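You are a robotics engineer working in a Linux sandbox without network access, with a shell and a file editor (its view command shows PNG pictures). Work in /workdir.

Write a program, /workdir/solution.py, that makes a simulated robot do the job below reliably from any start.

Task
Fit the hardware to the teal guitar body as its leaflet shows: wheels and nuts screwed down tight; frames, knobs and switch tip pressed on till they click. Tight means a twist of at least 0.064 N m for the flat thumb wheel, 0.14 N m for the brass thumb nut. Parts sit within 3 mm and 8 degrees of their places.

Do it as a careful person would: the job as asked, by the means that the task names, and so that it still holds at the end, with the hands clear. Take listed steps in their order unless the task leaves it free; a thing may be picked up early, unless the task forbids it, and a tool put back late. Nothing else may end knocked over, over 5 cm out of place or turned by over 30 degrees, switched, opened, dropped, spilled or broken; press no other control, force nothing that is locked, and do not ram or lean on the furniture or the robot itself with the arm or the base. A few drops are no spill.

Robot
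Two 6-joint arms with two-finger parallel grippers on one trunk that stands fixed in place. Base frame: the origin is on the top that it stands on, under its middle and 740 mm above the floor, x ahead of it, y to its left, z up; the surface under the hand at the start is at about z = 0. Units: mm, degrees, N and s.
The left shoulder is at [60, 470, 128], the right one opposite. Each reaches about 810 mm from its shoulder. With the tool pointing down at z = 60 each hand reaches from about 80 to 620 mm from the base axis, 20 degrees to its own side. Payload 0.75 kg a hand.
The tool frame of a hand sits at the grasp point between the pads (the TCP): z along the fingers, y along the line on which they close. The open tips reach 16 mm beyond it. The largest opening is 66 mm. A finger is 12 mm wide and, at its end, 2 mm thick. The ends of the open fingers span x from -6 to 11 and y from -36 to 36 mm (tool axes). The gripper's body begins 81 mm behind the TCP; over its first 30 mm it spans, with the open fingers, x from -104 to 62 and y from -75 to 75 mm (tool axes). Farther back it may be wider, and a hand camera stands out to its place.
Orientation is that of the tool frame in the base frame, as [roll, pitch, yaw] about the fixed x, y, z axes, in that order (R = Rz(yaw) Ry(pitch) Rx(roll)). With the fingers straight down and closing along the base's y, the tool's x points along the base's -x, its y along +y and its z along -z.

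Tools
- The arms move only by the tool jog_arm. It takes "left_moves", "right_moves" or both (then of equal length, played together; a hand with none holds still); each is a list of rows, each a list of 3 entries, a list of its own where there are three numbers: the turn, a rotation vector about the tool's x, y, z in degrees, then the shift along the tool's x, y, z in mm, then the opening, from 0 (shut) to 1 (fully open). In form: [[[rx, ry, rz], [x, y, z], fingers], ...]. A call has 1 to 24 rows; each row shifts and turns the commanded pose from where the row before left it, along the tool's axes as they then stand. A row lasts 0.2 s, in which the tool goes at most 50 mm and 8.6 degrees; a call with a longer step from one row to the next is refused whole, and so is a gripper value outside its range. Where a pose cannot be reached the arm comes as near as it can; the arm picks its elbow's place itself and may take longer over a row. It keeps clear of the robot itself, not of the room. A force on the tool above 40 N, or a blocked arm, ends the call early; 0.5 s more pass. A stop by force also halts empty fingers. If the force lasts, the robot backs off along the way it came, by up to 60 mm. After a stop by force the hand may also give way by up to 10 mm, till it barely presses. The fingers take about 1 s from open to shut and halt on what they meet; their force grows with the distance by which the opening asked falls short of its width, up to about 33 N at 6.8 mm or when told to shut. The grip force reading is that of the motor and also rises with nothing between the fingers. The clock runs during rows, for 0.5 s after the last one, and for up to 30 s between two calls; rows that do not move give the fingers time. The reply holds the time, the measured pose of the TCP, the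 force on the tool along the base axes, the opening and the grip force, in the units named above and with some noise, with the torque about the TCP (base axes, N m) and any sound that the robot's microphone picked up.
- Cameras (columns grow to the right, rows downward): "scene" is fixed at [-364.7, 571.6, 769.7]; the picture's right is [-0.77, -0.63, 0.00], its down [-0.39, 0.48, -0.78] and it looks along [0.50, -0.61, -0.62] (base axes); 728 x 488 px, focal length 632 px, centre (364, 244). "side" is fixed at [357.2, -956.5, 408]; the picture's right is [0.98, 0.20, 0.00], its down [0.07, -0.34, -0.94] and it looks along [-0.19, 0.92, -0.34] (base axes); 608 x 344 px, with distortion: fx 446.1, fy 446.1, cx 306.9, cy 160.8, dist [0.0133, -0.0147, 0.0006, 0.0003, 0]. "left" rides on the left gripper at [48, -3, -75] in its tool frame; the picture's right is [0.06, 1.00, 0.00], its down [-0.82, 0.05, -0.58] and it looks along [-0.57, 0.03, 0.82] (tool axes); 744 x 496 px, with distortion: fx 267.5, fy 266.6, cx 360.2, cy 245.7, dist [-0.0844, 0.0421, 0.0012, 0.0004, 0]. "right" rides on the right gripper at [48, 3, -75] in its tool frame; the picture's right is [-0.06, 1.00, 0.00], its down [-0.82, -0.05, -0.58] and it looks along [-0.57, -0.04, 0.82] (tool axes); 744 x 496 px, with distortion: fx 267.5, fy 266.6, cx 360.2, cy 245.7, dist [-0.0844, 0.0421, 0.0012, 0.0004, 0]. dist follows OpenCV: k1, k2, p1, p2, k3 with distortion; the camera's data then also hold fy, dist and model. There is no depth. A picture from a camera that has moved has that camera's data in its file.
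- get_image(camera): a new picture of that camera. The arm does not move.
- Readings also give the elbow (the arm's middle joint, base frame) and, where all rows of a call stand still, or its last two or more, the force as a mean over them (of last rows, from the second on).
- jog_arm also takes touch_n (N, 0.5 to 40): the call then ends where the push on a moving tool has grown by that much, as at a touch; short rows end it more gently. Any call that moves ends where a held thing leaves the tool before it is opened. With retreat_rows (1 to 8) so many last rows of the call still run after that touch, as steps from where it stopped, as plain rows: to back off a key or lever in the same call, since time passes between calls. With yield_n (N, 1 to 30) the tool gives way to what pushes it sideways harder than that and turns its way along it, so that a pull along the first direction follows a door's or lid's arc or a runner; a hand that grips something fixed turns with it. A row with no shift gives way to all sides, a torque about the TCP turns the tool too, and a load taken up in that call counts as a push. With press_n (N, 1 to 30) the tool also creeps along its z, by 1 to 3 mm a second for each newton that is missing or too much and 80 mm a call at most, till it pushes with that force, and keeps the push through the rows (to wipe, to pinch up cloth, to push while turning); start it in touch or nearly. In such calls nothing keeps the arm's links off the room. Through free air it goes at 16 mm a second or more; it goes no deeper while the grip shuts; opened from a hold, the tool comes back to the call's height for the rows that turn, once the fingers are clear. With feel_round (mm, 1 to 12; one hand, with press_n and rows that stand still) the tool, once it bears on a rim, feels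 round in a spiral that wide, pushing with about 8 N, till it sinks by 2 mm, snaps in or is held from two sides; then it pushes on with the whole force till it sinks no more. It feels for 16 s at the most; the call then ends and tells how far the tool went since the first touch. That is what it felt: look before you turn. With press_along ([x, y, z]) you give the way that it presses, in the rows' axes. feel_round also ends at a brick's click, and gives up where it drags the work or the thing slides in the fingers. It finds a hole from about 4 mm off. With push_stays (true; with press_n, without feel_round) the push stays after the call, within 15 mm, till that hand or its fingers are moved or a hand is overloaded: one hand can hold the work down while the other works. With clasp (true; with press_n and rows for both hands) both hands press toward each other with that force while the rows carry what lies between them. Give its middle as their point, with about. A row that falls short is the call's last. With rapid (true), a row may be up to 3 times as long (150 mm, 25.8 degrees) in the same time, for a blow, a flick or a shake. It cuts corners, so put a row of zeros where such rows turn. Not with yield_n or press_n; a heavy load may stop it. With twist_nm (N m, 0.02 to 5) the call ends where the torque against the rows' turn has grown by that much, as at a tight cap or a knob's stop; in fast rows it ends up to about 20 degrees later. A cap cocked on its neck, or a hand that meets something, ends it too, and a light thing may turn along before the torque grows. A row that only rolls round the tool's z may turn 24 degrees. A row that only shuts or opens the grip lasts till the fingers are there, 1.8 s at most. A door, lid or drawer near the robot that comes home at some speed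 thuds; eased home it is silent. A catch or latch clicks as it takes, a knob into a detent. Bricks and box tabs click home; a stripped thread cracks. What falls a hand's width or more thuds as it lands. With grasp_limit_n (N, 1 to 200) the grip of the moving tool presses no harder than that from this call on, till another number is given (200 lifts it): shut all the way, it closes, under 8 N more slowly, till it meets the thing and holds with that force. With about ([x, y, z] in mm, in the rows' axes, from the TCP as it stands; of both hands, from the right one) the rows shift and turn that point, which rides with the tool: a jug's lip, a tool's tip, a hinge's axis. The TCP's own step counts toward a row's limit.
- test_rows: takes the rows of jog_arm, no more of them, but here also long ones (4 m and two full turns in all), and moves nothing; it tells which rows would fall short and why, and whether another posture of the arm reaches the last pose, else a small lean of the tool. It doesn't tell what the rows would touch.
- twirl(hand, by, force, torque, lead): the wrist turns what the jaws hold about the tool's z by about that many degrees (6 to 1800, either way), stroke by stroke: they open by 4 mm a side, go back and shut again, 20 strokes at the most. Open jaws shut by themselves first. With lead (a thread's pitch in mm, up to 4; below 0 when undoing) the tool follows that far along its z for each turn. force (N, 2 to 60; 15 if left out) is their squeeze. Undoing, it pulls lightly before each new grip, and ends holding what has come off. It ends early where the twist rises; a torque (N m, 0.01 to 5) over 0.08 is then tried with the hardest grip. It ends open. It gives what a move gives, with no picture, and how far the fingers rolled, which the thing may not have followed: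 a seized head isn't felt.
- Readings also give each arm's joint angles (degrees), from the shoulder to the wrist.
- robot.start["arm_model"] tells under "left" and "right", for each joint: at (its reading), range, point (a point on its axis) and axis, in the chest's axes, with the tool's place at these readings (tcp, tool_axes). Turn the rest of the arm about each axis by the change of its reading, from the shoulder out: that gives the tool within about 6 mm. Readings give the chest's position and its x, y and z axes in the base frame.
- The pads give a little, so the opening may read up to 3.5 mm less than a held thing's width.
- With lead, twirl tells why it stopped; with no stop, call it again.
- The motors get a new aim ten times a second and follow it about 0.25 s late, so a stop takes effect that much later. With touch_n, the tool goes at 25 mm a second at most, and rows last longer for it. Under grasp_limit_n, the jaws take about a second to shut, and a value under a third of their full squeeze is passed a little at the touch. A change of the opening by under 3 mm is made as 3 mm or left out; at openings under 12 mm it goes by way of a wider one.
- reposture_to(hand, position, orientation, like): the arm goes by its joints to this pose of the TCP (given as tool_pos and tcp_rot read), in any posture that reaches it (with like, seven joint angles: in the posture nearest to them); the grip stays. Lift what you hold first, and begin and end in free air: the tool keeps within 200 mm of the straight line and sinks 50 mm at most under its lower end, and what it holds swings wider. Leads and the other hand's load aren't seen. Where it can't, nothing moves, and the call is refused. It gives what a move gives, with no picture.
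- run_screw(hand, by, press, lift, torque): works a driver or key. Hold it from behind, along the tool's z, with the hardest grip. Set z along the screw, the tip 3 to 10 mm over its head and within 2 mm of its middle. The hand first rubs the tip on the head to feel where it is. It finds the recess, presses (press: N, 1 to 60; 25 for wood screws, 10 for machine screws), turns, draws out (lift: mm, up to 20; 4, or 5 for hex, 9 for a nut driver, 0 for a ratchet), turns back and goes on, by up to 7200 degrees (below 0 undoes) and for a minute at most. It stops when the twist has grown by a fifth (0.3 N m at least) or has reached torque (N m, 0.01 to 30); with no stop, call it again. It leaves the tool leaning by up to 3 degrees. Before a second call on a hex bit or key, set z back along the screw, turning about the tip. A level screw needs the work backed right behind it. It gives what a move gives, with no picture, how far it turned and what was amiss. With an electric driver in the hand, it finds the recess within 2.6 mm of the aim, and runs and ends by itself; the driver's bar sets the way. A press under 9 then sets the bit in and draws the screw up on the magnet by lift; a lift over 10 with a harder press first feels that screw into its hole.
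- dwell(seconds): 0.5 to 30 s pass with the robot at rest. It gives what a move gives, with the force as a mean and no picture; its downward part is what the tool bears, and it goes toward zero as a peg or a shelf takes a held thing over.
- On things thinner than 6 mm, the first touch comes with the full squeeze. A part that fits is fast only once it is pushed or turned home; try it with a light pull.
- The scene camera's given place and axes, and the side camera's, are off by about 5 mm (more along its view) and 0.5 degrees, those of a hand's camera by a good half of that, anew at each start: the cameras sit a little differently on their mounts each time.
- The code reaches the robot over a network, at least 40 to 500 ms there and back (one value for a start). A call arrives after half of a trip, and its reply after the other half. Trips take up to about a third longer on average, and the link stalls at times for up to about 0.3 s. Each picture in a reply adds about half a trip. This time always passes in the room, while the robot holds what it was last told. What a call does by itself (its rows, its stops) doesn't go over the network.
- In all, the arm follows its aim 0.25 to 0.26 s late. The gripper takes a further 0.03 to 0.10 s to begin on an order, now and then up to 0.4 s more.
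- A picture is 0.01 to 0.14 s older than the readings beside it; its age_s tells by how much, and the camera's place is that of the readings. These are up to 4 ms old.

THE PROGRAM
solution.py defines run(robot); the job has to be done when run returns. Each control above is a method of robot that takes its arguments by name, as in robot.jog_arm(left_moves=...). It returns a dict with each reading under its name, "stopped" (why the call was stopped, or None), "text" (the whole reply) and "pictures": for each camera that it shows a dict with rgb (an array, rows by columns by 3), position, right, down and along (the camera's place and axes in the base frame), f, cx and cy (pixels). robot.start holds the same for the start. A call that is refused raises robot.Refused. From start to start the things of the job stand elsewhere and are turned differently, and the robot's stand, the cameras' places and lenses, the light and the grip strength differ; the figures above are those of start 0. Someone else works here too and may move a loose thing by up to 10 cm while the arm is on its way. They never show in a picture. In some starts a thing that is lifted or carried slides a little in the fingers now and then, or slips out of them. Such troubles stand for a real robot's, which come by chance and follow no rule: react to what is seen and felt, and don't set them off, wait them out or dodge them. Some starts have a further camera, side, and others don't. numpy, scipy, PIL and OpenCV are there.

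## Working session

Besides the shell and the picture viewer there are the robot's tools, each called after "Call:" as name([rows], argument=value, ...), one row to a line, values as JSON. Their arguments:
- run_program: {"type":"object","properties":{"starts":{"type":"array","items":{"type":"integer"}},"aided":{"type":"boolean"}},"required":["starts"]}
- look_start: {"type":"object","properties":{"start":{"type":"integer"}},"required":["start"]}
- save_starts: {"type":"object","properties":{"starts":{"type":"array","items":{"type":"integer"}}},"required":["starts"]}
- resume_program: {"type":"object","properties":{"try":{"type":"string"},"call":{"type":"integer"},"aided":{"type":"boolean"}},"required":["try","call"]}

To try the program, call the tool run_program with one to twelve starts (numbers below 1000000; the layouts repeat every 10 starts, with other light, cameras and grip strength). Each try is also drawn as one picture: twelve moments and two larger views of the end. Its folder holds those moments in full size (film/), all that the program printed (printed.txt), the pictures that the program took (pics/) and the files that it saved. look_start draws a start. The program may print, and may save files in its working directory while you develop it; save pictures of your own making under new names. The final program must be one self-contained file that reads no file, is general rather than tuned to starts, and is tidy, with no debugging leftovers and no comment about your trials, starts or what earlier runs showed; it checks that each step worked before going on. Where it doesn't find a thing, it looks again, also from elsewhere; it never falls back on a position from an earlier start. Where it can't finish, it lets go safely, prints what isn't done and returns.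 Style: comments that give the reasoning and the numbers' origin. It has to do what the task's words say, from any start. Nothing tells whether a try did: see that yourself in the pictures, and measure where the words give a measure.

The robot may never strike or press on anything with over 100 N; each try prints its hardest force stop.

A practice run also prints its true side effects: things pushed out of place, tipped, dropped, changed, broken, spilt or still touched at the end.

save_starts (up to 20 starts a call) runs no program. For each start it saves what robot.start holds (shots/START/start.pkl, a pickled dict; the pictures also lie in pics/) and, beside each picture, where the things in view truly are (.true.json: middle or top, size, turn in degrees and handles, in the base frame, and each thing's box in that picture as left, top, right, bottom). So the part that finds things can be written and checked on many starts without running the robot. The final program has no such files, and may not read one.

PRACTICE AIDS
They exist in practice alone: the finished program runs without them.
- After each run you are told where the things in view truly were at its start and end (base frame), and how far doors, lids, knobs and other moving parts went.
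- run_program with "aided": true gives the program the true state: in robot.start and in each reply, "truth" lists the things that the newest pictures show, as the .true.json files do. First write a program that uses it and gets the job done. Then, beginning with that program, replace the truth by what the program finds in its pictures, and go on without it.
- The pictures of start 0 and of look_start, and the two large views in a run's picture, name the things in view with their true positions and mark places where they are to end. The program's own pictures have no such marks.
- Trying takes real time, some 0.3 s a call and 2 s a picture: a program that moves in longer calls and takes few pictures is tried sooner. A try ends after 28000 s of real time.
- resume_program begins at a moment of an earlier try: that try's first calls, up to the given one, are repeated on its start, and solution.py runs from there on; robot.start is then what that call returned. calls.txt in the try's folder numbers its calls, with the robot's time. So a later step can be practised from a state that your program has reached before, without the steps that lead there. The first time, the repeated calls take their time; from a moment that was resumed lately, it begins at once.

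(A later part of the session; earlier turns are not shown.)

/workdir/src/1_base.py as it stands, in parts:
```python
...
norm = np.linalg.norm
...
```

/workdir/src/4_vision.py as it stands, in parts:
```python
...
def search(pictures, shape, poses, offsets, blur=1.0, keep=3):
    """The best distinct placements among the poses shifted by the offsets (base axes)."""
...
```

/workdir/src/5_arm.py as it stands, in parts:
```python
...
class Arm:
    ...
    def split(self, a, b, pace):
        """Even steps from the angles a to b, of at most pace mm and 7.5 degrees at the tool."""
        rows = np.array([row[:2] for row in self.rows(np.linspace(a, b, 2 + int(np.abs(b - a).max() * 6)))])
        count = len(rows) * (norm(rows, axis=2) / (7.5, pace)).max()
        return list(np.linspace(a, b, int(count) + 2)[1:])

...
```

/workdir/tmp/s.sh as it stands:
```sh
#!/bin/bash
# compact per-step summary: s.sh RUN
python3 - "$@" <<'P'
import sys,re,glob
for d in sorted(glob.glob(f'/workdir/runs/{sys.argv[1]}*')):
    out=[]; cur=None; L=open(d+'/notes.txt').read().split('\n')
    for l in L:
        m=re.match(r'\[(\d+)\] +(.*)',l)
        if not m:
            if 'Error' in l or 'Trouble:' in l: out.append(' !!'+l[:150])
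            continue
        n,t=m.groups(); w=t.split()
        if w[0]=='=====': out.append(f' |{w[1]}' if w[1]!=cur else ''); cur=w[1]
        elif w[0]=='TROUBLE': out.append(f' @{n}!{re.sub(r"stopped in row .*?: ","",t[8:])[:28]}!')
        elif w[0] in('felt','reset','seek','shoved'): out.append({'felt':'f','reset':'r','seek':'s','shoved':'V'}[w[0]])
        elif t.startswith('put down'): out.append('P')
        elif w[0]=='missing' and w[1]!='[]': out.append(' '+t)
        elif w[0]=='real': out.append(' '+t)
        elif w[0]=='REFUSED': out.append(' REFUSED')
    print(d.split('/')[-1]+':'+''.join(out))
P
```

View /workdir/tmp/z.png

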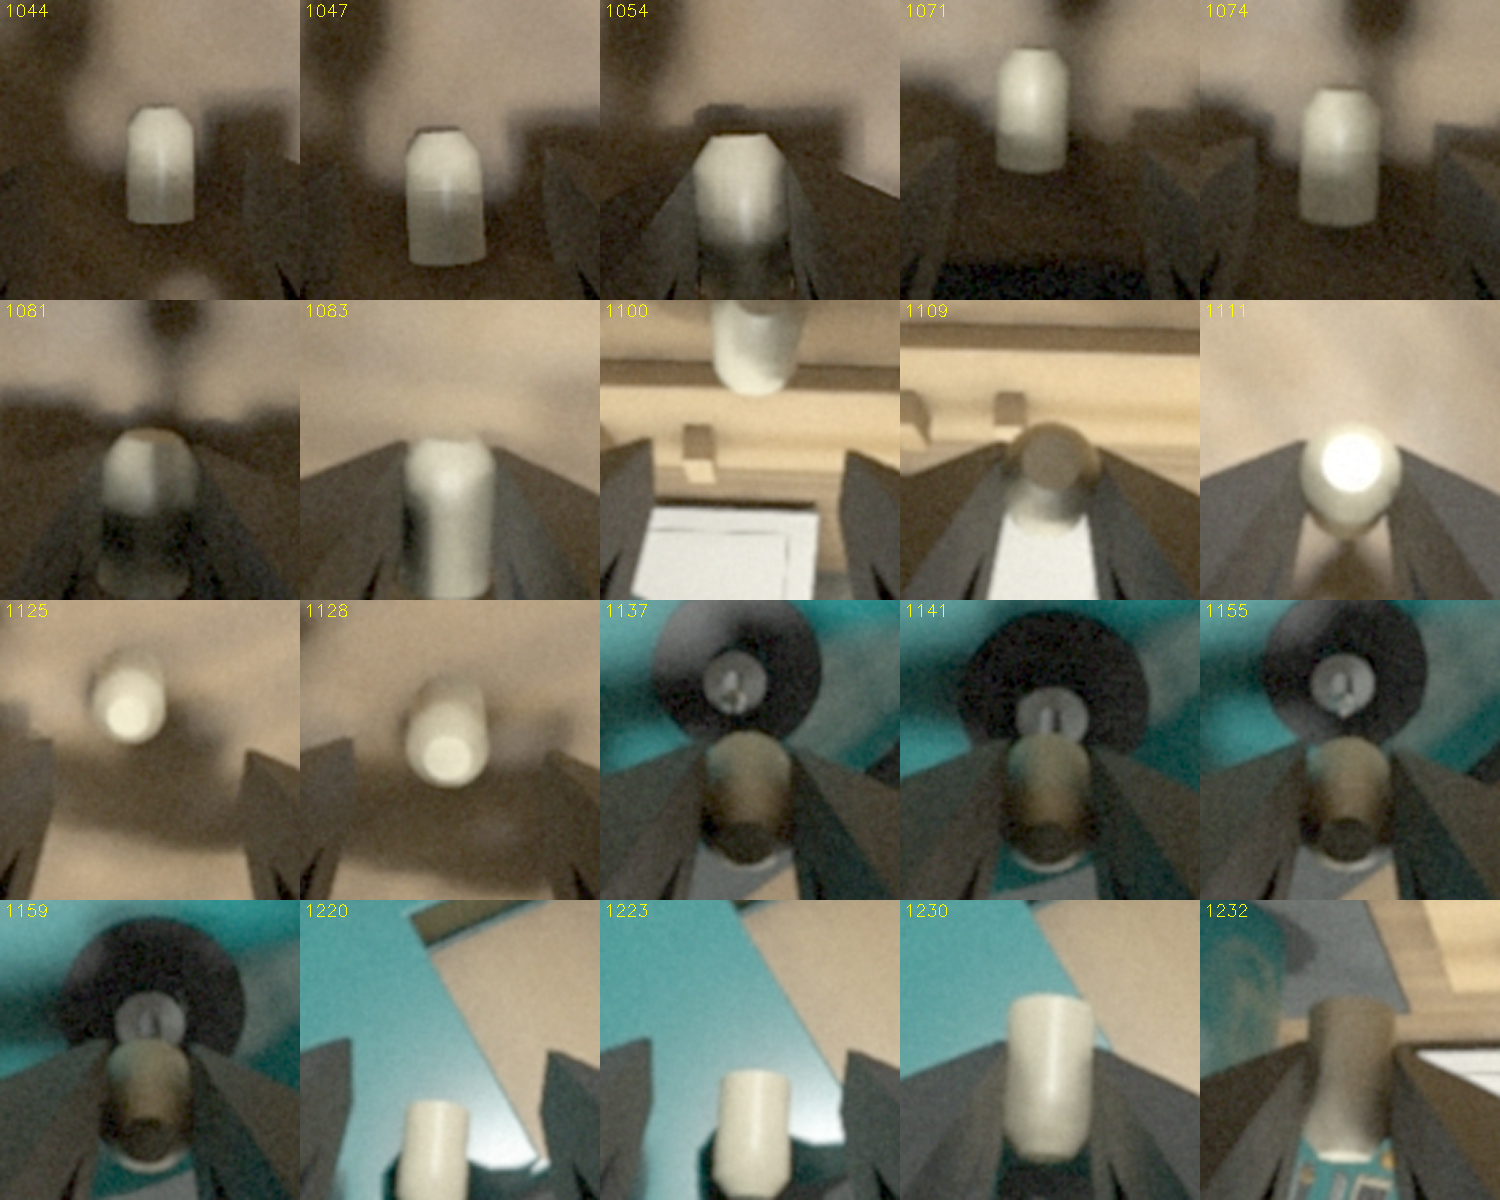

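View /workdir/tmp/a.png

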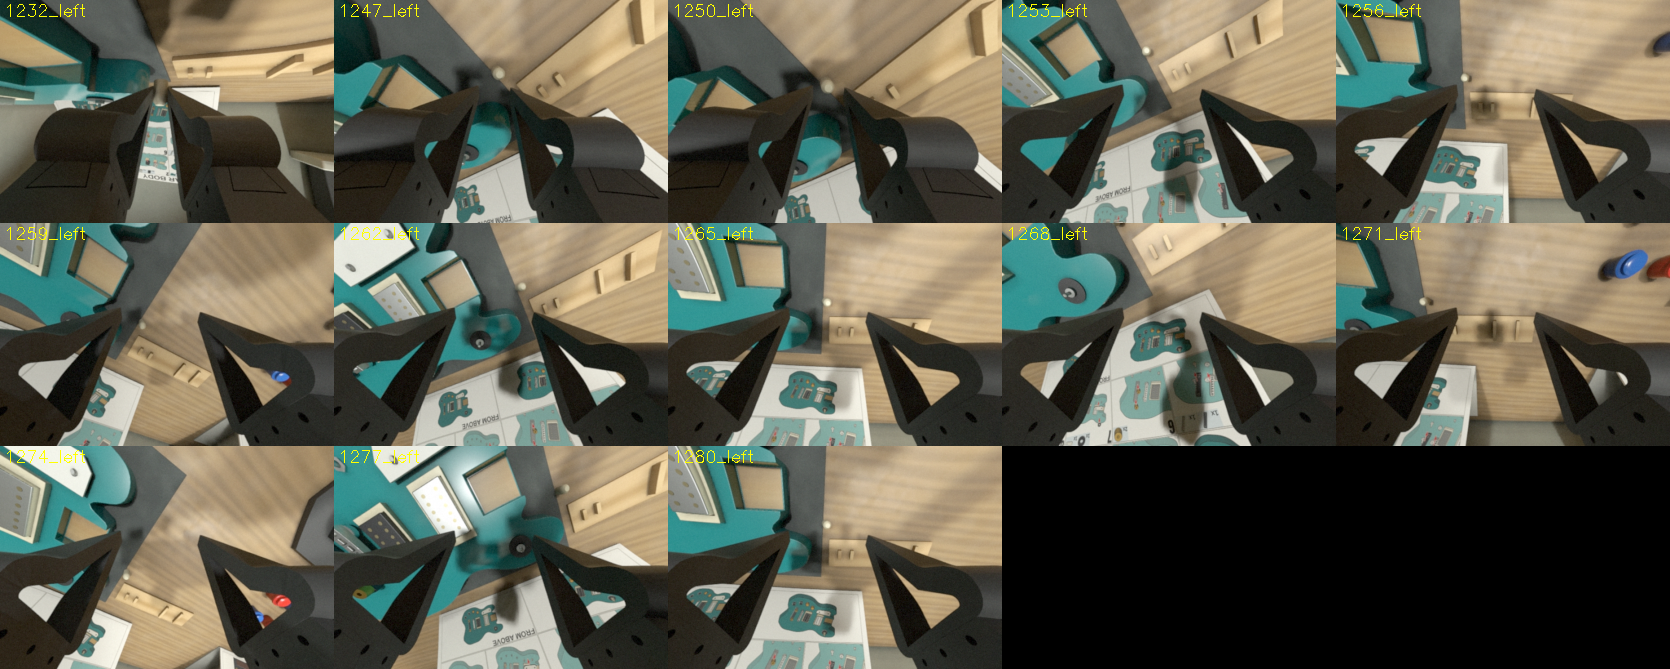

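```bash
cd /workdir; cat tmp/ins.sh; for r in 027 028 029 032; do bash tmp/s.sh $r | sed -E 's/^([0-9]+_start[0-9]+):.*\|11[^|]*(\|12[^|]*).*/\1 \2/'; done; ls dev; cat dev/harness.py | head -120
```

```text
#!/bin/bash
# ins.sh RUN STEPREGEX : insertion details
cd /workdir
for d in runs/$1*; do echo "--- $d"; awk -v re="===== ($2) " '/=====/{p=($0 ~ re)} p' $d/notes.txt | grep -E "=====|hover|lower|felt|push|went|TROUBLE|reset|pull" | cut -c1-150; done
027_start75 |12PPP 
027_start82 |12PPP 
027_start89 |12VsPP 
027_start90 |12PPPf 
027_start91 |12PPPf 
027_start93 |12sVsPPrf @916!it did not go onto its place!f 
027_start94 |12 @773!the hand met something on it!sPP 
027_start96 |12PP 
028_start100 |12PPPf 
028_start101 |12PPP @1069!it did not go onto its place!f 
028_start102 |12PPP 
028_start103 |12s @845!it is not between the finger!sVssPPP 
028_start104 |12PPf 
028_start105 |12PPP 
028_start107: |0 |1 @174!the hand met something on it!s @204!the hand met something on it!s @234!the hand met something on it!sVssss @480!it is nowhere to be seen!ss @657!it is nowhere to be seen!ss @834!it is nowhere to be seen! real 608 cpu 139
028_start108 |12PPf 
029_start107 |12PPP 
029_start110 |12PPPrf @954!it did not go onto its place!rf @971!it did not go onto its place!f @987!it did not go onto its place!P @1005!the grip does not suit the p! 
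029_start111 |12PPPf @1084!it did not go onto its place!f 
029_start112 |12ssPPP 
029_start113 |12VssPPf 
029_start117 |12PPP 
029_start123 |12VsPPf 
029_start127 |12PPPf @963!it did not go onto its place!f 
032_start140 |12PPPf 
032_start141 |12PPPf 
032_start142: |0 |1 @179!the held thing left the tool!s @211!the held thing left the tool!ssss @422!it is nowhere to be seen!ss @599!it is nowhere to be seen!ss @776!it is nowhere to be seen! real 593 cpu 131
032_start143 |12VsPP 
032_start144 |12PPf 
032_start145 |12 @908!the force on the tool passed!P @924!the grip does not suit the p!PPP 
032_start146 |12PP 
032_start147 |12PPP 
all.py
cam.py
common.py
drop.py
e1.py
e2.py
eng.py
fall.py
harness.py
kin.py
tumble.py
x1.py
x2.py
x3.py
x4.py
x5.py
x6.py
x7.py
x8.py
x9.py


# ================================================================ DEV ONLY
import pickle, time, traceback, os
np.set_printoptions(precision=2, suppress=True, linewidth=220)
class Spy:
    def __init__(s, robot):
        s._r = robot; s.start = robot.start; s.Refused = robot.Refused; s.log = []; s.n = 0; s.seen = []; s.notes = open('notes.txt', 'w')
        s.take(robot.start)
    def take(s, r):
        s.last_truth = r.get('truth')
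        for t in s.last_truth or []: s.seen = [u for u in s.seen if u['name'] != t['name'] or (sum(v['name'] == t['name'] for v in s.last_truth) < 2 and t['name'].split()[-1] in ('frame', 'wheel', 'nut', 'knob') and norm(np.subtract(u['centre'], t['centre'])) > 3)]
        s.seen = s.seen + list(s.last_truth or [])
    def __getattr__(s, name):
        f = getattr(s._r, name)
        def g(**k):
            t = time.time()
            try: r = f(**k)
            except s.Refused as e:
                s.n += 1; note('REFUSED', name, e); raise
            s.n += 1
            if name == 'get_image': s.take(r)
            s.log.append((s.n, name, k, {a: b for a, b in r.items() if a != 'pictures'} if isinstance(r, dict) else r))
            if name != 'get_image' and 'every row is in reach' not in r['text']:
                txt = r['text'] if isinstance(r, dict) else str(r)
                ex = [l for l in txt.split('\n') if l and not l.startswith(('left_', 'right_', 'chest', 'clock', 'stops so far')) and 'joints allow' not in l]
                if ex or r.get('stopped'): note('  <', name if name != 'jog_arm' else '', *(f'{a}={np.round(b, 2) if a != "hand" else b}' for a, b in k.items() if not a.endswith('moves')), short(' | '.join(ex) or str(r.get('stopped'))))
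            return r
        return g
SPY = None
def short(t):
    for a, b in (('; the commanded pose is now the measured one', ' [cmd=meas]'), ("; the commanded pose now lies on the row's line, as far along as the tool got", ' [cmd on line]'), ('stopped in row', 'row'), (' (right hand)', ''), (' (left hand)', ''), ('tool went since the first touch', 'went'), ('the force on the tool changed by as much as was asked', 'touch'), ('the torque grew by the amount asked', 'twist'), ('it sank and bears again, or is held from two sides', 'sank')): t = t.replace(a, b)
    return t[:400]
def note(*a):
    print(f'[{SPY.n}]' if SPY else '', *a, file=SPY.notes if SPY else None, flush=True)
def fmt(T):
    return '(%.1f %.1f %.1f|%.1f %.1f %.1f)' % (*T[:3, 3], *Rotation.from_matrix(T[:3, :3]).as_euler('xyz', degrees=True))
def fv(T):
    v = to_vector(T); return '(%.2f %.2f %.2f|%.2f %.2f %.2f)' % (*v[:3], *(v[3:] / DEG))
def overlay(picture, items, name, zoom=2, crop=None):
    im = (255 * (picture.lens['rgb'] / 255.) ** .7).astype(np.uint8)[:, :, ::-1]
    im = cv2.resize(im, None, fx=zoom, fy=zoom, interpolation=cv2.INTER_CUBIC)
    for k, (shape, T) in enumerate(items):
        pts, _ = visible_edges(picture, shape, T, [it for j, it in enumerate(items) if j != k and hasattr(it[0], 'hides')])
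        for u, v in (picture.pixels(apply(T, pts)) + .5) * zoom - .5:
            cv2.circle(im, (int(u * 8), int(v * 8)), 6, [(0, 0, 255), (255, 0, 255), (0, 255, 0), (255, 128, 0)][k % 4], -1, cv2.LINE_AA, 3)
    if crop: im = im[crop[1] * zoom:crop[3] * zoom, crop[0] * zoom:crop[2] * zoom]
    cv2.putText(im, str(name), (4, 16), 0, .55, (0, 255, 255), 1)
    if name: cv2.imwrite(f'o_{SPY.n if SPY else 0:04d}_{name}.jpg', im, [1, 88])
    return im
KEPT = []
def keep(picture, tag='', **extra):
    KEPT.append(dict(n=SPY.n, tag=tag, data=picture.lens, camera=picture.camera, tool=getattr(picture, 'tool', None), q=getattr(picture, 'q', None), free=np.packbits(picture.free > 0), truth=SPY.last_truth, **extra))
def dev(main):
    def run(robot):
        global SPY
        SPY = Spy(robot); t = time.time(); c = time.process_time()
        try: main(SPY)
        except Exception: note(traceback.format_exc()); print(traceback.format_exc()[-700:])
        finally:
            note('real %.0f cpu %.0f' % (time.time() - t, time.process_time() - c))
            pickle.dump(SPY.log, open('log.pkl', 'wb')); pickle.dump(KEPT, open('kept.pkl', 'wb'))
    return run

def crop(p, items, at, name, size=360, **extra):
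    r = max(75, 1.25 * np.abs(p.pixels(apply(items[0][1], corner_points(items[0][0]))) - p.pixels(np.array([at]))).max()) if items else 110
    uv = p.pixels(np.array([at]))[0]; z = size / 2 / r
    M = np.array([[z, 0, z * (r - uv[0])], [0, z, z * (r - uv[1])]])
    im = cv2.warpAffine((255 * (p.lens['rgb'] / 255) ** .7).astype(np.uint8)[:, :, ::-1], M, (size, size), flags=cv2.INTER_CUBIC)
    for k, (shape, T) in enumerate(items[:2]):
        pts, _ = visible_edges(p, shape, T, [it for j, it in enumerate(items) if j != k])
        for u, v in p.pixels(apply(T, pts)) @ M[:, :2].T + M[:, 2]: cv2.circle(im, (int(u * 8), int(v * 8)), 6, [(0, 0, 255), (255, 0, 255)][k], -1, cv2.LINE_AA, 3)
    cv2.putText(im, f'{SPY.n} {name}', (3, 14), 0, .5, (0, 255, 255), 1); cv2.imwrite(f'c_{SPY.n:04d}.jpg', im, [1, 90])
def truth_of(kind, T=None):
    ts = [t for t in SPY.log[-1][3].get('truth') or SPY.last_truth or [] if kind.name.split()[-1] == t['name'].split()[-1]]
    if T is not None: ts = sorted(ts, key=lambda t: norm(np.array(t['centre'][:2]) - T[:2, 3]))[:1]
    return ' '.join(f"T{t['centre'][:2]} yaw {t['yaw']} tilt {t['tilt']} z {t['foot_top_z']}" for t in ts)
def keep_search(bench, kind, pictures, last):
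    """One file for each search: its pictures, the bench's state and the truth."""
    N = lambda parts: [(p.kind.name, p.pose) for p in parts]
    state = dict(kind=kind.name, last=last, body=bench.body, loose=N(bench.loose), doubted=N(bench.doubted), done=[STEPS.index(s) for s in bench.done],
                 racks=[bench.racks.get(r) for r in (WHEEL_RACK, RING_RACK)], fallen={k.name: v for k, v in bench.fallen.items()}, card=(bench.card, bench.card_margin),
                 truth=SPY.seen, pictures=[dict(data=p.lens, camera=p.camera, tool=p.tool, q=p.q, free=np.packbits(p.free > 0)) for p in pictures])
    pickle.dump(state, open(f's_{SPY.n:04d}.pkl', 'wb'))
```

```bash
cd /workdir; cat src/5_arm.py
```

```text
# ---------------------------------------------------------------- arms

# Link lengths and joint ranges are those of robot.start["arm_model"].  The first joint's range
# is narrower: test_rows reports the robot's own body in the way beyond 76 degrees.
UPPER_ARM, ELBOW_OFFSET, FOREARM, HAND = 300.0, 59.55, 300.0, 199.7
JOINT_AXES = (2, 1, 1, 0, 1, 0)
JOINT_RANGES = np.array([(-76, -104, 14, -175, 5, -175), (76, 70, 178, 175, 126, 175)]) * DEG
LINKS = [np.eye(4), np.eye(4), shift(ELBOW_OFFSET, 0, UPPER_ARM) @ turn(1, -np.pi / 2),
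         shift(FOREARM), np.eye(4), np.eye(4)]
FLANGE = shift(HAND) @ turn(1, np.pi / 2)
# Friction lets each joint trail its aim by about this much (measured by turning back).
FRICTION = np.array([0.25, 0.5, 0.45, 0.15, 0.2, 0.2]) * DEG
# Motor torque for each radian that a joint trails its aim, in N mm (from the force readings).
STIFFNESS = np.array([43, 265, 227, 10.4, 37, 10.4]) * 1000
FULL_OPENING = 66.0
PAD = np.array([3.0, 0.0, 12.2])   # the middle of the fingertips' gripping faces, in tool axes
SAG = 2.0                          # a hand that is shaken loose settles this far below its aim


class Trouble(Exception):
    """A step did not work; the message says what was seen or felt."""

    weight = 1   # how many attempts it uses up


class Stuck(Trouble):
    """All that the program knows has been tried, so that going on is of little use."""

    weight = 5


class NoWay(Trouble):
    """The hand cannot get to where it is wanted, but it has touched nothing."""


def between(A, B, count):
    """Poses on the straight way from A to B, without A."""
    spin = to_vector(inv(A) @ B)[3:]
    return [pose((A @ from_vector(np.r_[0, 0, 0, s * spin]))[:3, :3],
                 A[:3, 3] + s * (B[:3, 3] - A[:3, 3])) for s in np.arange(1, count + 1) / count]


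class Arm:
    """One arm with its camera.

    The motors' readings are off from the true angles by offsets, which the Survey finds.
    Poses that go in and out of this class are true ones.  q holds the angles as read, and
    aim the angles of the commanded pose, which no reading tells and which is kept track of.
    """

    def __init__(self, robot, side, sounds):
        self.robot, self.side = robot, side
        self.sounds = sounds   # what the microphone has picked up, whichever arm moved
        start = robot.start
        self.shoulder = np.add(start["arm_model"][side]["point"][1], start["chest position"])
        self.offsets = np.zeros(6)
        self.opening = FULL_OPENING
        self.take_readings(robot.dwell(seconds=0.5))
        self.aim = self.q
        self.mount = self.told_mount = inv(self.tool) @ Picture(self.snap()).told

    def frames(self, q):
        """The frames of the six joints, then the tool's."""
        frames = [shift(*self.shoulder)]
        for link, axis, angle in zip(LINKS, JOINT_AXES, q):
            frames.append(frames[-1] @ link @ turn(axis, angle))
        return frames[1:] + [frames[-1] @ FLANGE]

    def forward(self, q):
        return self.frames(q)[-1]

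    def inverse(self, T):
        """Joint angles with the elbow up, for a pose or an array of poses.

        Beyond its reach the arm is stretched toward the pose, with the elbow out of its range.
        """
        x, y, z, tool = (T[..., :3, i] for i in range(4))
        wrist = tool - HAND * z - self.shoulder
        upper, bend = np.hypot(UPPER_ARM, ELBOW_OFFSET), np.arctan2(ELBOW_OFFSET, UPPER_ARM)
        d = np.clip(norm(wrist, axis=-1), 10, upper + FOREARM - 1e-6)
        at_shoulder = np.arccos((upper ** 2 + d ** 2 - FOREARM ** 2) / (2 * upper * d))
        at_elbow = np.arccos((upper ** 2 + FOREARM ** 2 - d ** 2) / (2 * upper * FOREARM))
        q1 = np.arctan2(wrist[..., 1], wrist[..., 0])
        q2 = np.arctan2(norm(wrist[..., :2], axis=-1), wrist[..., 2]) - at_shoulder - bend
        q3 = np.pi - at_elbow + bend
        dip = q2 + q3 - np.pi / 2
        ahead = np.stack([np.cos(q1) * np.cos(dip), np.sin(q1) * np.cos(dip), -np.sin(dip)], -1)
        aside = np.stack([-np.sin(q1), np.cos(q1), 0 * q1], -1)
        under = np.cross(aside, ahead)
        return np.stack([q1, q2, q3, np.arctan2((aside * z).sum(-1), (under * z).sum(-1)),
                         np.arccos((ahead * z).sum(-1).clip(-1, 1)),
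                         np.arctan2((ahead * y).sum(-1), -(ahead * x).sum(-1))], -1)

    def angles(self, T):
        """The readings at which the tool is truly at T."""
        return self.inverse(T) - self.offsets

    def reaches(self, T, margin=1 * DEG):
        q = self.angles(T)
        return np.all((q > JOINT_RANGES[0] + margin) & (q < JOINT_RANGES[1] - margin), axis=-1)

    @property
    def tool(self):
        return self.forward(self.q + self.offsets)

    def take_readings(self, reply):
        read = {key[len(self.side) + 1:]: value for key, value in reply.items()
                if key.startswith(self.side + "_")}
        rotation = Rotation.from_euler("xyz", read["tcp_rot"], degrees=True).as_matrix()
        self.q = self.inverse(pose(rotation, read["tool_pos"]))
        self.width = read["width"]
        self.force = np.array(read.get("mean force", read["force"]))
        self.twist = -np.dot(read["moment"], rotation[:, 2])
        self.stopped = reply["stopped"]
        self.sounds += [str(reply["heard"])] if reply.get("heard") else []

    def rows(self, aims):
        """Rows that take the commanded pose from the first of these angles through the others."""
        poses = [self.forward(aim) for aim in aims]
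        steps = [to_vector(inv(A) @ B) for A, B in zip(poses, poses[1:])]
        return [[list(s[3:] / DEG), list(s[:3]), self.opening / FULL_OPENING] for s in steps]

    def send(self, rows, aim, **options):
        """One call, which ends at aim unless it is stopped; a stop that was not asked for raises."""
        try:
            reply = self.robot.jog_arm(**{self.side + "_moves": rows}, **options)
        except self.robot.Refused as refusal:
            raise Trouble(f"a move was refused ({refusal})") from None
        self.take_readings(reply)
        self.aim = self.q if self.stopped else aim
        if self.stopped and (set(options) <= {"about"} or "left the tool" in self.stopped):
            raise Trouble(self.stopped.split(";")[0])
        if "out of reach" in reply["text"]:
            self.reset()
            raise NoWay("the arm cannot get there")

    def reset(self):
        """Command the pose that the arm has, when it is no longer known what is commanded."""
        T = self.forward(self.q)
        orientation = Rotation.from_matrix(T[:3, :3]).as_euler("xyz", degrees=True)
        before = self.tool   #D
        try:
            self.take_readings(self.robot.reposture_to(
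                hand=self.side, position=list(T[:3, 3]), orientation=list(orientation),
                like=list(np.insert(self.q / DEG, 2, 0))))
        except self.robot.Refused:
            self.send(self.rows([self.aim] * 9), self.aim, yield_n=1)
        note('reset', self.miss(before), self.force)   #D
        self.aim = self.q

    def split(self, a, b, pace):
        """Even steps from the angles a to b, of at most pace mm and 7.5 degrees at the tool."""
        rows = np.array([row[:2] for row in self.rows(np.linspace(a, b, 2 + int(np.abs(b - a).max() * 6)))])
        count = len(rows) * (norm(rows, axis=2) / (7.5, pace)).max()
        return list(np.linspace(a, b, int(count) + 2)[1:])

    def play(self, aims, rest=1, pace=42.0):
        steps = [self.aim]
        for aim in aims:
            steps += self.split(steps[-1], aim, pace)
        steps += steps[-1:] * rest
        for first in range(0, len(steps) - 1, 24):
            piece = steps[first:first + 25]
            self.send(self.rows(piece), piece[-1])

    def follow(self, poses, touching=False, pace=42.0):
        """Go through the poses, with all joints turning evenly from one to the next.

        A joint that turns back stands still till its aim has crossed the friction, so the
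        aim is put ahead of it; only by a part for small turns, or the arm hunts to and fro.
        """
        aims, q, lead = [], self.q, self.aim - self.q
        for goal in map(self.angles, poses):
            lead = np.clip(lead + 2 * (goal - q), -FRICTION, FRICTION)
            aims.append(goal + lead)
            q = goal
        self.play(aims, pace=pace)
        if not touching:
            # In free air no joint trails by more than its friction, which corrects the record.
            resting = np.clip(self.aim - self.q, -FRICTION, FRICTION)
            self.aim = self.q + np.where(np.abs(lead) < FRICTION, resting, lead)

    def line(self, T, pace=20.0, start=None):
        start = self.tool if start is None else start
        return between(start, T, int(norm(T[:3, 3] - start[:3, 3]) / pace) + 1)

    def move(self, T, pace=20.0, touching=False):
        self.follow(self.line(T, pace), touching)

    def miss(self, T):
        """Where the fingertips are, from where they would be at T (base axes)."""
        return apply(self.tool, PAD) - apply(T, PAD)

    def ease(self, T, heights=(14, 7, 0), tolerance=(1.3, 1.3, 1.3), run_up=16):
        """Come down to T in steps.

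        A joint at rest breaks loose with a jump of 0.2 to 0.4 degrees, so nudging to and fro
        is no use.  Steps in one direction keep the joints sliding, each makes up for the
        last one's miss, and a poor landing is tried again from above.
        """
        def check(height):
            if self.miss(T)[2] > height + 3 and self.force[2] > 8:
                raise Trouble("the hand met something on its way down")

        for height in heights:
            self.move(shift(z=height) @ T)
            check(height)
        for slack in (1, 1.25, 1.5):
            if norm(self.miss(T) / tolerance) < slack:
                break
            self.follow([shift(z=run_up * h) @ T for h in (0.5, 1, 1, 0.67, 0.33, 0)])
            check(0)

    def levers(self, T):
        """How the fingertips move for a turn of each joint (one row for each)."""
        frames = np.array(self.frames(self.inverse(T)))
        return np.cross(frames[range(6), :3, JOINT_AXES], apply(T, PAD) - frames[:6, :3, 3])

    def push(self, T, force):
        """Bear straight down with this force on what holds the fingertips at about T.

        The joints are unequally soft, so a pose commanded straight below would also push
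        sideways, hard enough to slide the guitar.  Here each joint gets just its own share.
        """
        lead = -force * self.levers(T)[:, 2] / STIFFNESS
        self.play([self.angles(shift(z=SAG) @ T) + lead + np.clip(lead, -FRICTION, FRICTION)], rest=3, pace=6)

    def relax(self):
        """Aim at where the arm is, so that it neither pushes nor springs when the fingers open."""
        self.play([self.angles(shift(z=SAG) @ self.tool)], pace=10)

    def tug(self):
        """Pull up too lightly to shift the guitar; whether the hand comes free."""
        start = self.tool
        for force in (4, 7):
            self.push(start, -force)
            note('pull', force, self.miss(start), self.force)   #D
            if self.miss(start)[2] > 1.5:
                return True
            if self.force[2] < -6:
                break
        self.relax()
        return False

    def lower(self, T, depth):
        """Sink along the vertical through T, to depth below it or till the hand bears on something.

        Returns how far below T it got.
        """
        levers = self.levers(T)
        stiffness = inv(levers.T @ (levers / STIFFNESS[:, None]))
        step = np.clip(9 / norm(stiffness[:, 2]), 2.5, 7)   # makes about 9 N if it is blocked
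        sunk = -self.miss(T)[2]
        while sunk < depth:
            before = sunk
            # Friction can swallow a step or a push, so they grow till the reading shows that the
            # hand bears.  Only then is it a push, which in free air would swing the hand aside.
            for steps in (1, 1.7, 2.4):
                self.move(shift(z=-before - steps * step) @ T, touching=True)
                if -self.miss(T)[2] > before + step / 2 or self.force[2] > 5:
                    break
            for force in (7, 10, 13):
                if -self.miss(T)[2] > before + step / 2 or (force > 7 and self.force[2] > 6.5):
                    break
                self.push(self.tool, force)
            sunk = -self.miss(T)[2]
            note('    lower %.1f' % step, self.miss(T), self.force)   #D
            if sunk < before + 1.2 or norm(self.miss(T)[:2]) > 4:   # it rests, or it slides off something
                break
            if sunk > 2:
                T = shift(*self.miss(T)[:2]) @ T
        return sunk

    def feel(self):
        """Rub a held part round on the rim that it rests on, so that it finds the hole."""
        self.send(self.rows([self.aim] * 11), self.aim, press_n=5, feel_round=3,
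                  press_along=list(-self.tool[2, :3]))
        if not self.stopped:    # a search that runs out leaves the command a centimetre off
            self.reset()

    def roll(self, angle, x, **options):
        """Turn about the line along the fingers that lies at this tool x; False if stopped."""
        count = int(abs(angle) * max(1 / (24 * DEG), abs(x) / 1.8)) + 1   # a quick roll may shift 2 mm a row
        rows = [[[0, 0, step / DEG], [0, 0, 0], self.opening / FULL_OPENING]
                for step in [angle / count] * count + [0]]
        aim = self.inverse(self.forward(self.aim) @ shift(x) @ turn(2, angle) @ shift(-x))
        self.send(rows, aim, about=[x, 0, 0], **options)
        return not self.stopped

    def set_fingers(self, opening):
        self.opening = float(np.clip(opening, 0, FULL_OPENING))
        self.play([], rest=2 + int(abs(self.opening - self.width) / 12))

    def allows(self, T):
        """Whether the arm can come down to T, and a little farther, without meeting the robot itself."""
        over = shift(z=30) @ T
        way = [self.aim, *np.linspace(self.angles(shift(z=20) @ self.tool), self.angles(over), 12),
               self.angles(shift(z=-5) @ T)]
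        try:
            text = self.robot.test_rows(**{self.side + "_moves": self.rows(way)})["text"]
        except self.robot.Refused:
            return False
        # The first rows only tell how close to the robot the hand is now.
        short = re.findall(r"\d+", text.split("(")[0])
        return "robot's" not in text or max(map(int, short), default=len(way)) < 4

    def snap(self):
        return self.robot.get_image(camera=self.side)["pictures"][self.side]

    def look(self):
        picture = Picture(self.snap())
        picture.arm, picture.q = self, self.inverse(picture.told @ inv(self.told_mount))
        self.locate(picture)
        picture.mask_fingers(self.mount, self.width)
        return picture

    def locate(self, picture):
        picture.tool = self.forward(picture.q + self.offsets)
        picture.camera = picture.tool @ self.mount


class Survey:
    """The body's pose and both arms' joint offsets, from all pictures of the body so far."""

    # Doubts before any picture: the body lies level on its mat; the readings are some degrees off.
    BODY_DOUBT = [100, 100, 1.0, 0.05 * DEG, 0.05 * DEG, 1]
    OFFSET_DOUBT = [1.5 * DEG] * 6
    # What constant offsets leave unexplained in a picture's pose.
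    SCATTER = np.diag(np.square([0.3] * 3 + [0.1 * DEG] * 3))

    def __init__(self, arms, body):
        self.arms, self.body, self.sights = arms, body, []

    def add(self, arm, picture, found):
        """Take in a fit of the body, made with the body as its pivot."""
        weight = inv(inv(found.information + 1e-6 * np.eye(6)) + self.SCATTER)
        self.sights.append((arm, picture.q, arm.mount @ inv(picture.camera) @ found.pose, weight))
        for _ in range(2):
            self.improve()

    def improve(self):
        level = standing(*self.body[:2, 3], BODY_HEIGHT, heading(self.body))
        normal = np.diag(1 / np.r_[self.BODY_DOUBT, self.OFFSET_DOUBT * len(self.arms)] ** 2)
        gradient = normal @ np.concatenate([to_vector(inv(level) @ self.body)]
                                           + [arm.offsets for arm in self.arms])
        to_body = inv(self.body)
        for arm, q, seen, weight in self.sights:
            frames = to_body @ np.array(arm.frames(q + arm.offsets))
            axes, first = frames[range(6), :3, JOINT_AXES], 6 + 6 * self.arms.index(arm)
            J = np.zeros((6, len(normal)))
            J[:, :6] = -np.eye(6)
            J[:, first:first + 6] = np.c_[np.cross(frames[:6, :3, 3], axes), axes].T
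            normal += J.T @ weight @ J
            gradient += J.T @ weight @ to_vector(frames[6] @ seen)
        step = -np.linalg.solve(normal, gradient).reshape(-1, 6)
        self.body = self.body @ from_vector(step[0])
        for arm, change in zip(self.arms, step[1:]):
            arm.offsets = arm.offsets + change
```

```bash
cd /workdir; cat > tmp/t90.py <<'E'
import re,glob,pickle,numpy as np
from scipy.spatial.transform import Rotation
np.set_printoptions(precision=1,suppress=True,linewidth=200)
for d in sorted(glob.glob('/workdir/runs/02[6-9]*')+glob.glob('/workdir/runs/032*')):
    L=open(d+'/notes.txt').read().split('\n'); on=False
    log={e[0]:e for e in pickle.load(open(d+'/log.pkl','rb'))}
    out=[]; side='left'
    for l in L:
        m=re.match(r'\[(\d+)\] +(.*)',l)
        if not m: continue
        n,t=int(m[1]),m[2]
        if t.startswith('====='): on=t.split()[1]=='12'
        if not on: continue
        if t.startswith('plan'): side=t.split()[3]
        vec=lambda t:np.array(re.search(r'\[([^\]]*)\]',t)[1].split(),float)
        if t.startswith(('hover','felt','lowered')):
            while 'tcp_rot' not in ' '.join(log[n][3].keys()): n-=1
            R=Rotation.from_euler('xyz',log[n][3][side+'_tcp_rot'],degrees=True).as_matrix()
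            y=R[:,1].copy(); y[2]=0; y/=np.linalg.norm(y); x=np.cross(y,[0,0,-1])
            v=vec(t); s='%s(%.1f %.1f %.1f)'%(t[0],v@x,v@y,v[2])
            if t[0]=='h': s='\n    '+side[0]+' tilt %3.0f '%np.degrees(np.arcsin(R[:,2]@x))+s
            out.append(s)
        if t.startswith('TROUBLE') and out: out.append('!')
    print(d[-12:],' '.join(out))
E
python3 tmp/t90.py; sed -n 60,157p src/3_models.py
```

```text
/026_start64 
    l tilt  16 h(0.3 0.4 2.9) l(0.6 0.6 -7.3)
/026_start75 
/026_start80 
    l tilt  17 h(1.4 0.1 3.7) l(0.1 -1.2 -9.7)
/026_start81 
    l tilt  18 h(-1.1 -0.9 3.4) f(1.1 2.0 -3.0) l(0.7 1.5 -3.5)
/026_start82 
    l tilt  16 h(-0.9 -0.1 2.6) l(-0.5 -0.6 -9.2)
/026_start83 
    l tilt  18 h(0.1 0.0 3.8) l(0.6 -1.5 -8.1)
/026_start87 
    l tilt  14 h(-1.1 0.4 3.1) f(-1.4 -5.7 1.6) l(-1.4 -5.7 1.6) ! 
    l tilt  14 h(0.3 0.3 4.0) f(0.4 -4.6 3.0) l(0.1 -4.8 2.3) ! 
    l tilt  15 h(0.2 -1.1 2.8) l(0.2 -0.5 -8.2)
/026_start89 
    l tilt  15 h(0.3 -0.1 2.4) l(0.6 -0.1 -6.5)
/027_start75 
    l tilt  -1 h(-0.4 -0.5 3.6) l(-0.0 -0.5 -9.5)
/027_start82 
    l tilt  16 h(-0.1 0.4 1.4) l(-0.6 -0.3 -10.9)
/027_start89 
    l tilt  14 h(0.6 0.7 1.5) l(0.2 -0.1 -10.8)
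/027_start90 
    l tilt  16 h(0.2 0.2 3.4) f(0.2 0.9 -5.5) l(-0.1 0.9 -11.4)
/027_start91 
    l tilt  17 h(0.7 0.3 3.6) f(0.1 2.0 -6.5) l(-0.2 1.6 -11.9)
/027_start93 
    l tilt  18 h(-0.3 0.2 4.6) f(-0.8 -5.6 1.3) l(-0.8 -5.6 1.3) ! 
    l tilt  18 h(0.5 0.3 1.2) f(1.3 -1.9 -4.8) l(1.2 -2.1 -9.9)
/027_start94 
    l tilt  20 h(0.5 0.7 2.7) l(-0.4 -1.0 -10.9)
/027_start96 
    l tilt   2 h(-0.1 0.2 2.5) l(0.6 0.6 -10.7)
028_start100 
    l tilt  16 h(-1.0 -0.4 5.3) f(1.9 -0.3 -7.0) l(1.6 -1.0 -11.8)
028_start101 
    l tilt  -6 h(-0.1 -0.6 2.6) l(-0.7 0.3 -3.8) ! 
    l tilt  -6 h(0.3 -0.5 2.7) f(-1.3 0.8 -9.3) l(-1.1 1.0 -9.6)
028_start102 
    l tilt  16 h(-0.1 -0.3 3.2) l(-0.3 -0.4 -10.9)
028_start103 
    l tilt  17 h(0.3 -0.7 2.8) l(1.9 -0.4 -9.9)
028_start104 
    l tilt  12 h(0.0 0.0 3.9) f(0.5 -1.3 -8.1) l(-0.2 -1.9 -12.4)
028_start105 
    l tilt   1 h(0.7 -0.1 3.9) l(0.1 -0.1 -8.3)
028_start107 
028_start108 
    l tilt  14 h(-1.0 -0.1 3.3) f(0.9 0.4 -6.7) l(0.8 -0.1 -7.1)
029_start107 
    l tilt   8 h(0.0 0.9 3.3) l(-0.2 1.7 -12.0)
029_start110 
    l tilt  16 h(-0.4 -0.6 2.4) f(-1.1 -5.0 -0.1) l(-1.1 -5.0 -0.1) ! 
    l tilt  16 h(-0.8 -0.2 3.7) f(-1.1 3.9 -0.2) l(-1.1 4.1 -0.5) ! 
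    l tilt  15 h(-0.3 -0.2 4.5) f(-2.5 -6.9 -3.8) l(-2.5 -6.9 -3.8) ! ! 
    l tilt  -2 h(0.0 -0.6 5.8) l(0.7 0.1 -10.8)
029_start111 
    l tilt  13 h(-0.6 -1.2 2.3) f(1.1 10.8 -6.3) l(1.1 10.8 -6.3) ! 
    l tilt  17 h(-0.1 0.3 4.6) f(-1.1 -0.5 -5.6) l(-1.2 -0.8 -11.2)
029_start112 
    l tilt  16 h(-0.5 -1.3 5.7) l(-0.9 0.4 -10.8)
029_start113 
    l tilt  18 h(1.3 3.9 6.2) f(1.5 -0.7 -4.8) l(1.8 -1.2 -10.1)
029_start117 
    l tilt  10 h(0.6 -0.5 0.3) l(-0.7 0.5 -11.7)
029_start123 
    l tilt  17 h(0.1 0.4 5.7) f(1.4 1.7 -4.5) l(1.4 1.4 -10.1)
029_start127 
    l tilt   8 h(0.1 -0.2 1.3) f(3.8 -5.7 -5.0) l(3.8 -5.7 -5.0) ! 
    l tilt   8 h(-0.7 0.5 3.2) f(0.1 1.5 -7.3) l(-0.0 1.2 -11.3)
032_start140 
    l tilt  16 h(0.4 0.8 2.6) f(-1.4 -0.3 -7.2) l(-1.5 -0.6 -8.1)
032_start141 
    l tilt  17 h(-0.3 -0.0 0.9) f(1.3 1.2 -5.9) l(1.0 1.2 -6.9)
032_start142 
032_start143 
    l tilt  17 h(-1.2 -0.0 4.2) l(-0.1 0.7 -10.7)
032_start144 
    l tilt  19 h(0.3 -0.7 3.8) f(-0.2 -0.2 -6.8) l(-0.2 -0.1 -11.4)
032_start145 
    l tilt  15 h(0.4 0.2 4.7) l(0.5 0.3 -11.2)
032_start146 
    l tilt   1 h(-0.8 0.0 3.9) l(0.4 0.3 -7.3)
032_start147 
    l tilt   8 h(-1.4 2.4 4.4) l(-0.9 -0.4 -8.0)
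    return Shape(solids, marks)


BODY = body_shape()


# ---------------------------------------------------------------- the parts
# A part's frame has its origin in the middle of its underside, z up and y along its length.

def washer_shape(radius, height, hole, edges="top foot sides"):
    return Shape([Cylinder(radius, 0, height, edges=edges)],
                 [along_circle(hole, height)], [along_circle(hole, 0)])


def plate_shape(corners, height, hole, holes, edges="top foot sides", marks=()):
    return Shape([Prism(corners, 0, height, edges)],
                 [along_circle(hole, height, at) for at in holes] + list(marks),
                 [along_circle(hole, 0, at) for at in holes])


def frame_shape():
    outer, inner, height = (47.2, 90), (39.6, 71.6), 9
    bars = [Prism(rectangle(3.8, 90, (side * 21.7, 0)), 0, height, "") for side in (-1, 1)]
    bars += [Prism(rectangle(47.2, 9.2, (0, side * 40.4)), 0, height, "") for side in (-1, 1)]
    return Shape(bars, [along_edges(rectangle(*size), z)
                        for size in (outer, inner) for z in (0, height)])


POLES = Shape([Prism(rectangle(37.5, 69.6), 0, 34, "")],
              [along_circle(2.35, 34, (x, y)) for x in (-9, 9) for y in np.linspace(-25.4, 25.4, 6)])
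PICKUP = Shape([Prism(rectangle(37.5, 69.6), 0, 34)], POLES.marks)
FRAME = frame_shape()
WHEEL = washer_shape(9.5, 6, 2.85)
NUT = washer_shape(9.5, 11.7, 3.2)
RING = washer_shape(17.4, 3, 6.45, "top")
BRIDGE = plate_shape(rectangle(13.7, 89.7), 11, 3.2, [(0, -37), (0, 37)])
TAILPIECE = plate_shape(rectangle(18.7, 103.7), 12, 3.7, [(0, -41), (0, 41)])
GUARD = plate_shape([(18.1, -50), (18.1, 50), (-10.9, 50), (-22.9, 35.7), (-13.1, -38), (-1.2, -50)],
                    3, 3.7, [(5.1, -30), (-0.9, 34)], "top")
KNOB = Shape([Cylinder(12.6, 0, 13), Cylinder(11, 13, 15.7, edges="top")], [], [along_circle(3.3, 0)])
TIP = Shape([Cylinder(6.3, 0, 16.5, edges="foot sides"),
             Cone(6.3, 16.5, 21, edges="top sides", top_radius=3.55)], [], [along_circle(2.3, 0)])

# width lies between the jaws and grip is the pads' height over the underside.  spins counts the
# turns about z that leave a part the same; a round one is tried in 24.  colour is what tint()
# gives for it, clarity is the share of its edges that a close picture shows as a rule, and perch
# is its height over the board of its rack.
Kind = namedtuple("Kind", "name shape width height grip spins colour clarity perch")
ROUND = 24
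SILVER, BLACK, YELLOW = (0.4, 0.45), (-0.7, 0.45), (0.1, -0.6)
PICKGUARD = Kind("pickguard", GUARD, 36, 3, 2, 1, SILVER, 0.95, 8)
BLACK_TAILPIECE = Kind("tailpiece", TAILPIECE, 18.7, 12, 7.5, 2, BLACK, 0.85, 0)
SILVER_PICKUP = Kind("silver pickup", PICKUP, 37.5, 34, 27, 2, SILVER, 0.7, 0)
BLACK_PICKUP = Kind("black pickup", PICKUP, 37.5, 34, 27, 2, BLACK, 0.85, 0)
CREAM_FRAME = Kind("pickup frame", FRAME, 47.2, 9, 8.5, 2, (-0.15, 0.05), 0.8, 0)
SILVER_BRIDGE = Kind("bridge", BRIDGE, 13.7, 14, 7.5, 2, SILVER, 0.85, 0)
SWITCH_RING = Kind("switch ring", RING, 34.8, 3, 3, ROUND, BLACK, 0.75, 8)
BLACK_KNOB = Kind("black knob", KNOB, 25.2, 15.7, 7.5, ROUND, BLACK, 0.72, 0)
GOLD_KNOB = Kind("gold knob", KNOB, 25.2, 15.7, 7.5, ROUND, YELLOW, 0.72, 0)
THUMB_WHEEL = Kind("thumb wheel", WHEEL, 19, 6, 4.5, ROUND, SILVER, 0.85, 6)
THUMB_NUT = Kind("thumb nut", NUT, 19, 11.7, 7, ROUND, YELLOW, 0.9, 0)
SWITCH_TIP = Kind("switch tip", TIP, 12.6, 21, 11, ROUND, (0.4, 0.25), 0.82, 0)
# Large things are sought first, as a small shape can match a piece of one.
KINDS = [PICKGUARD, BLACK_TAILPIECE, SILVER_PICKUP, BLACK_PICKUP, CREAM_FRAME, SILVER_BRIDGE,
         SWITCH_RING, BLACK_KNOB, GOLD_KNOB, THUMB_WHEEL, THUMB_NUT, SWITCH_TIP]

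# A rack shows by its board.  That looks the same when turned round, so pegs are put at both ends.
BOARD = 6
WHEEL_RACK = Shape([Prism(rectangle(168, 105), 0, BOARD, "top")]
                   + [Cylinder(2.5, BOARD, 18, (x, y), "") for x in (-59, 0, 59) for y in (-27.5, 27.5)]
                   + [Cylinder(2.5, BOARD, 18, (x, 0), "") for x in (-57, 57)])
RING_RACK = Shape([Prism(rectangle(190, 52), 0, BOARD, "top"), Prism(rectangle(158, 16), BOARD, 13, "")])

# The leaflet's card has its origin in the middle of its foot and x up its face.
CARD_WIDTH, CARD_LENGTH, CARD_SLOPE = 420, 304, 60 * DEG
CARD = Shape([Prism(rectangle(CARD_LENGTH, CARD_WIDTH, (CARD_LENGTH / 2, 0)), -1, 0, "top")])


# ---------------------------------------------------------------- the leaflet's steps
# Heights are of a part's underside over the body's top: entry where it first meets its post or
# cavity, rest where it stops without being pressed or turned, seat where it ends.

Step = namedtuple("Step", "kind at yaw entry rest seat finish")
ACROSS = np.pi / 2
STEPS = [
    Step(SILVER_PICKUP, NECK_CAVITY, ACROSS, 0, -CAVITY_DEPTH, -CAVITY_DEPTH, None),
    Step(BLACK_PICKUP, BRIDGE_CAVITY, ACROSS, 0, -CAVITY_DEPTH, -CAVITY_DEPTH, None),
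    *[Step(CREAM_FRAME, at, ACROSS, 16.3, 1, 0, "press") for at in (NECK_CAVITY, BRIDGE_CAVITY)],
    *[Step(THUMB_WHEEL, at, 0, BRIDGE_POST.top, 7.5, 4.5, "screw") for at in BRIDGE_POSTS],
    Step(BLACK_TAILPIECE, (0, -94), ACROSS, TAIL_STUD.top, 3.6, 3.6, None),
    Step(SILVER_BRIDGE, (0, -46), ACROSS, BRIDGE_POST.top, 10.3, 10.3, None),
    *[Step(THUMB_NUT, at, 0, TAIL_STUD.top, 21.6, 15.6, "screw") for at in TAIL_STUDS],
    Step(SWITCH_RING, SWITCH, 0, SWITCH_LEVER.shoulder, 0, 0, None),
    Step(PICKGUARD, (-73.1, 100), 0, GUARD_PIN.top, 7.5, 7.5, None),
    Step(SWITCH_TIP, SWITCH, 0, SWITCH_LEVER.top, 8.3, 7.5, "press"),
    *[Step(BLACK_KNOB, at, 0, POT.top, 3.3, 2.5, "press") for at in POTS[2:]],
    *[Step(GOLD_KNOB, at, 0, POT.top, 3.3, 2.5, "press") for at in POTS[:2]]]
```

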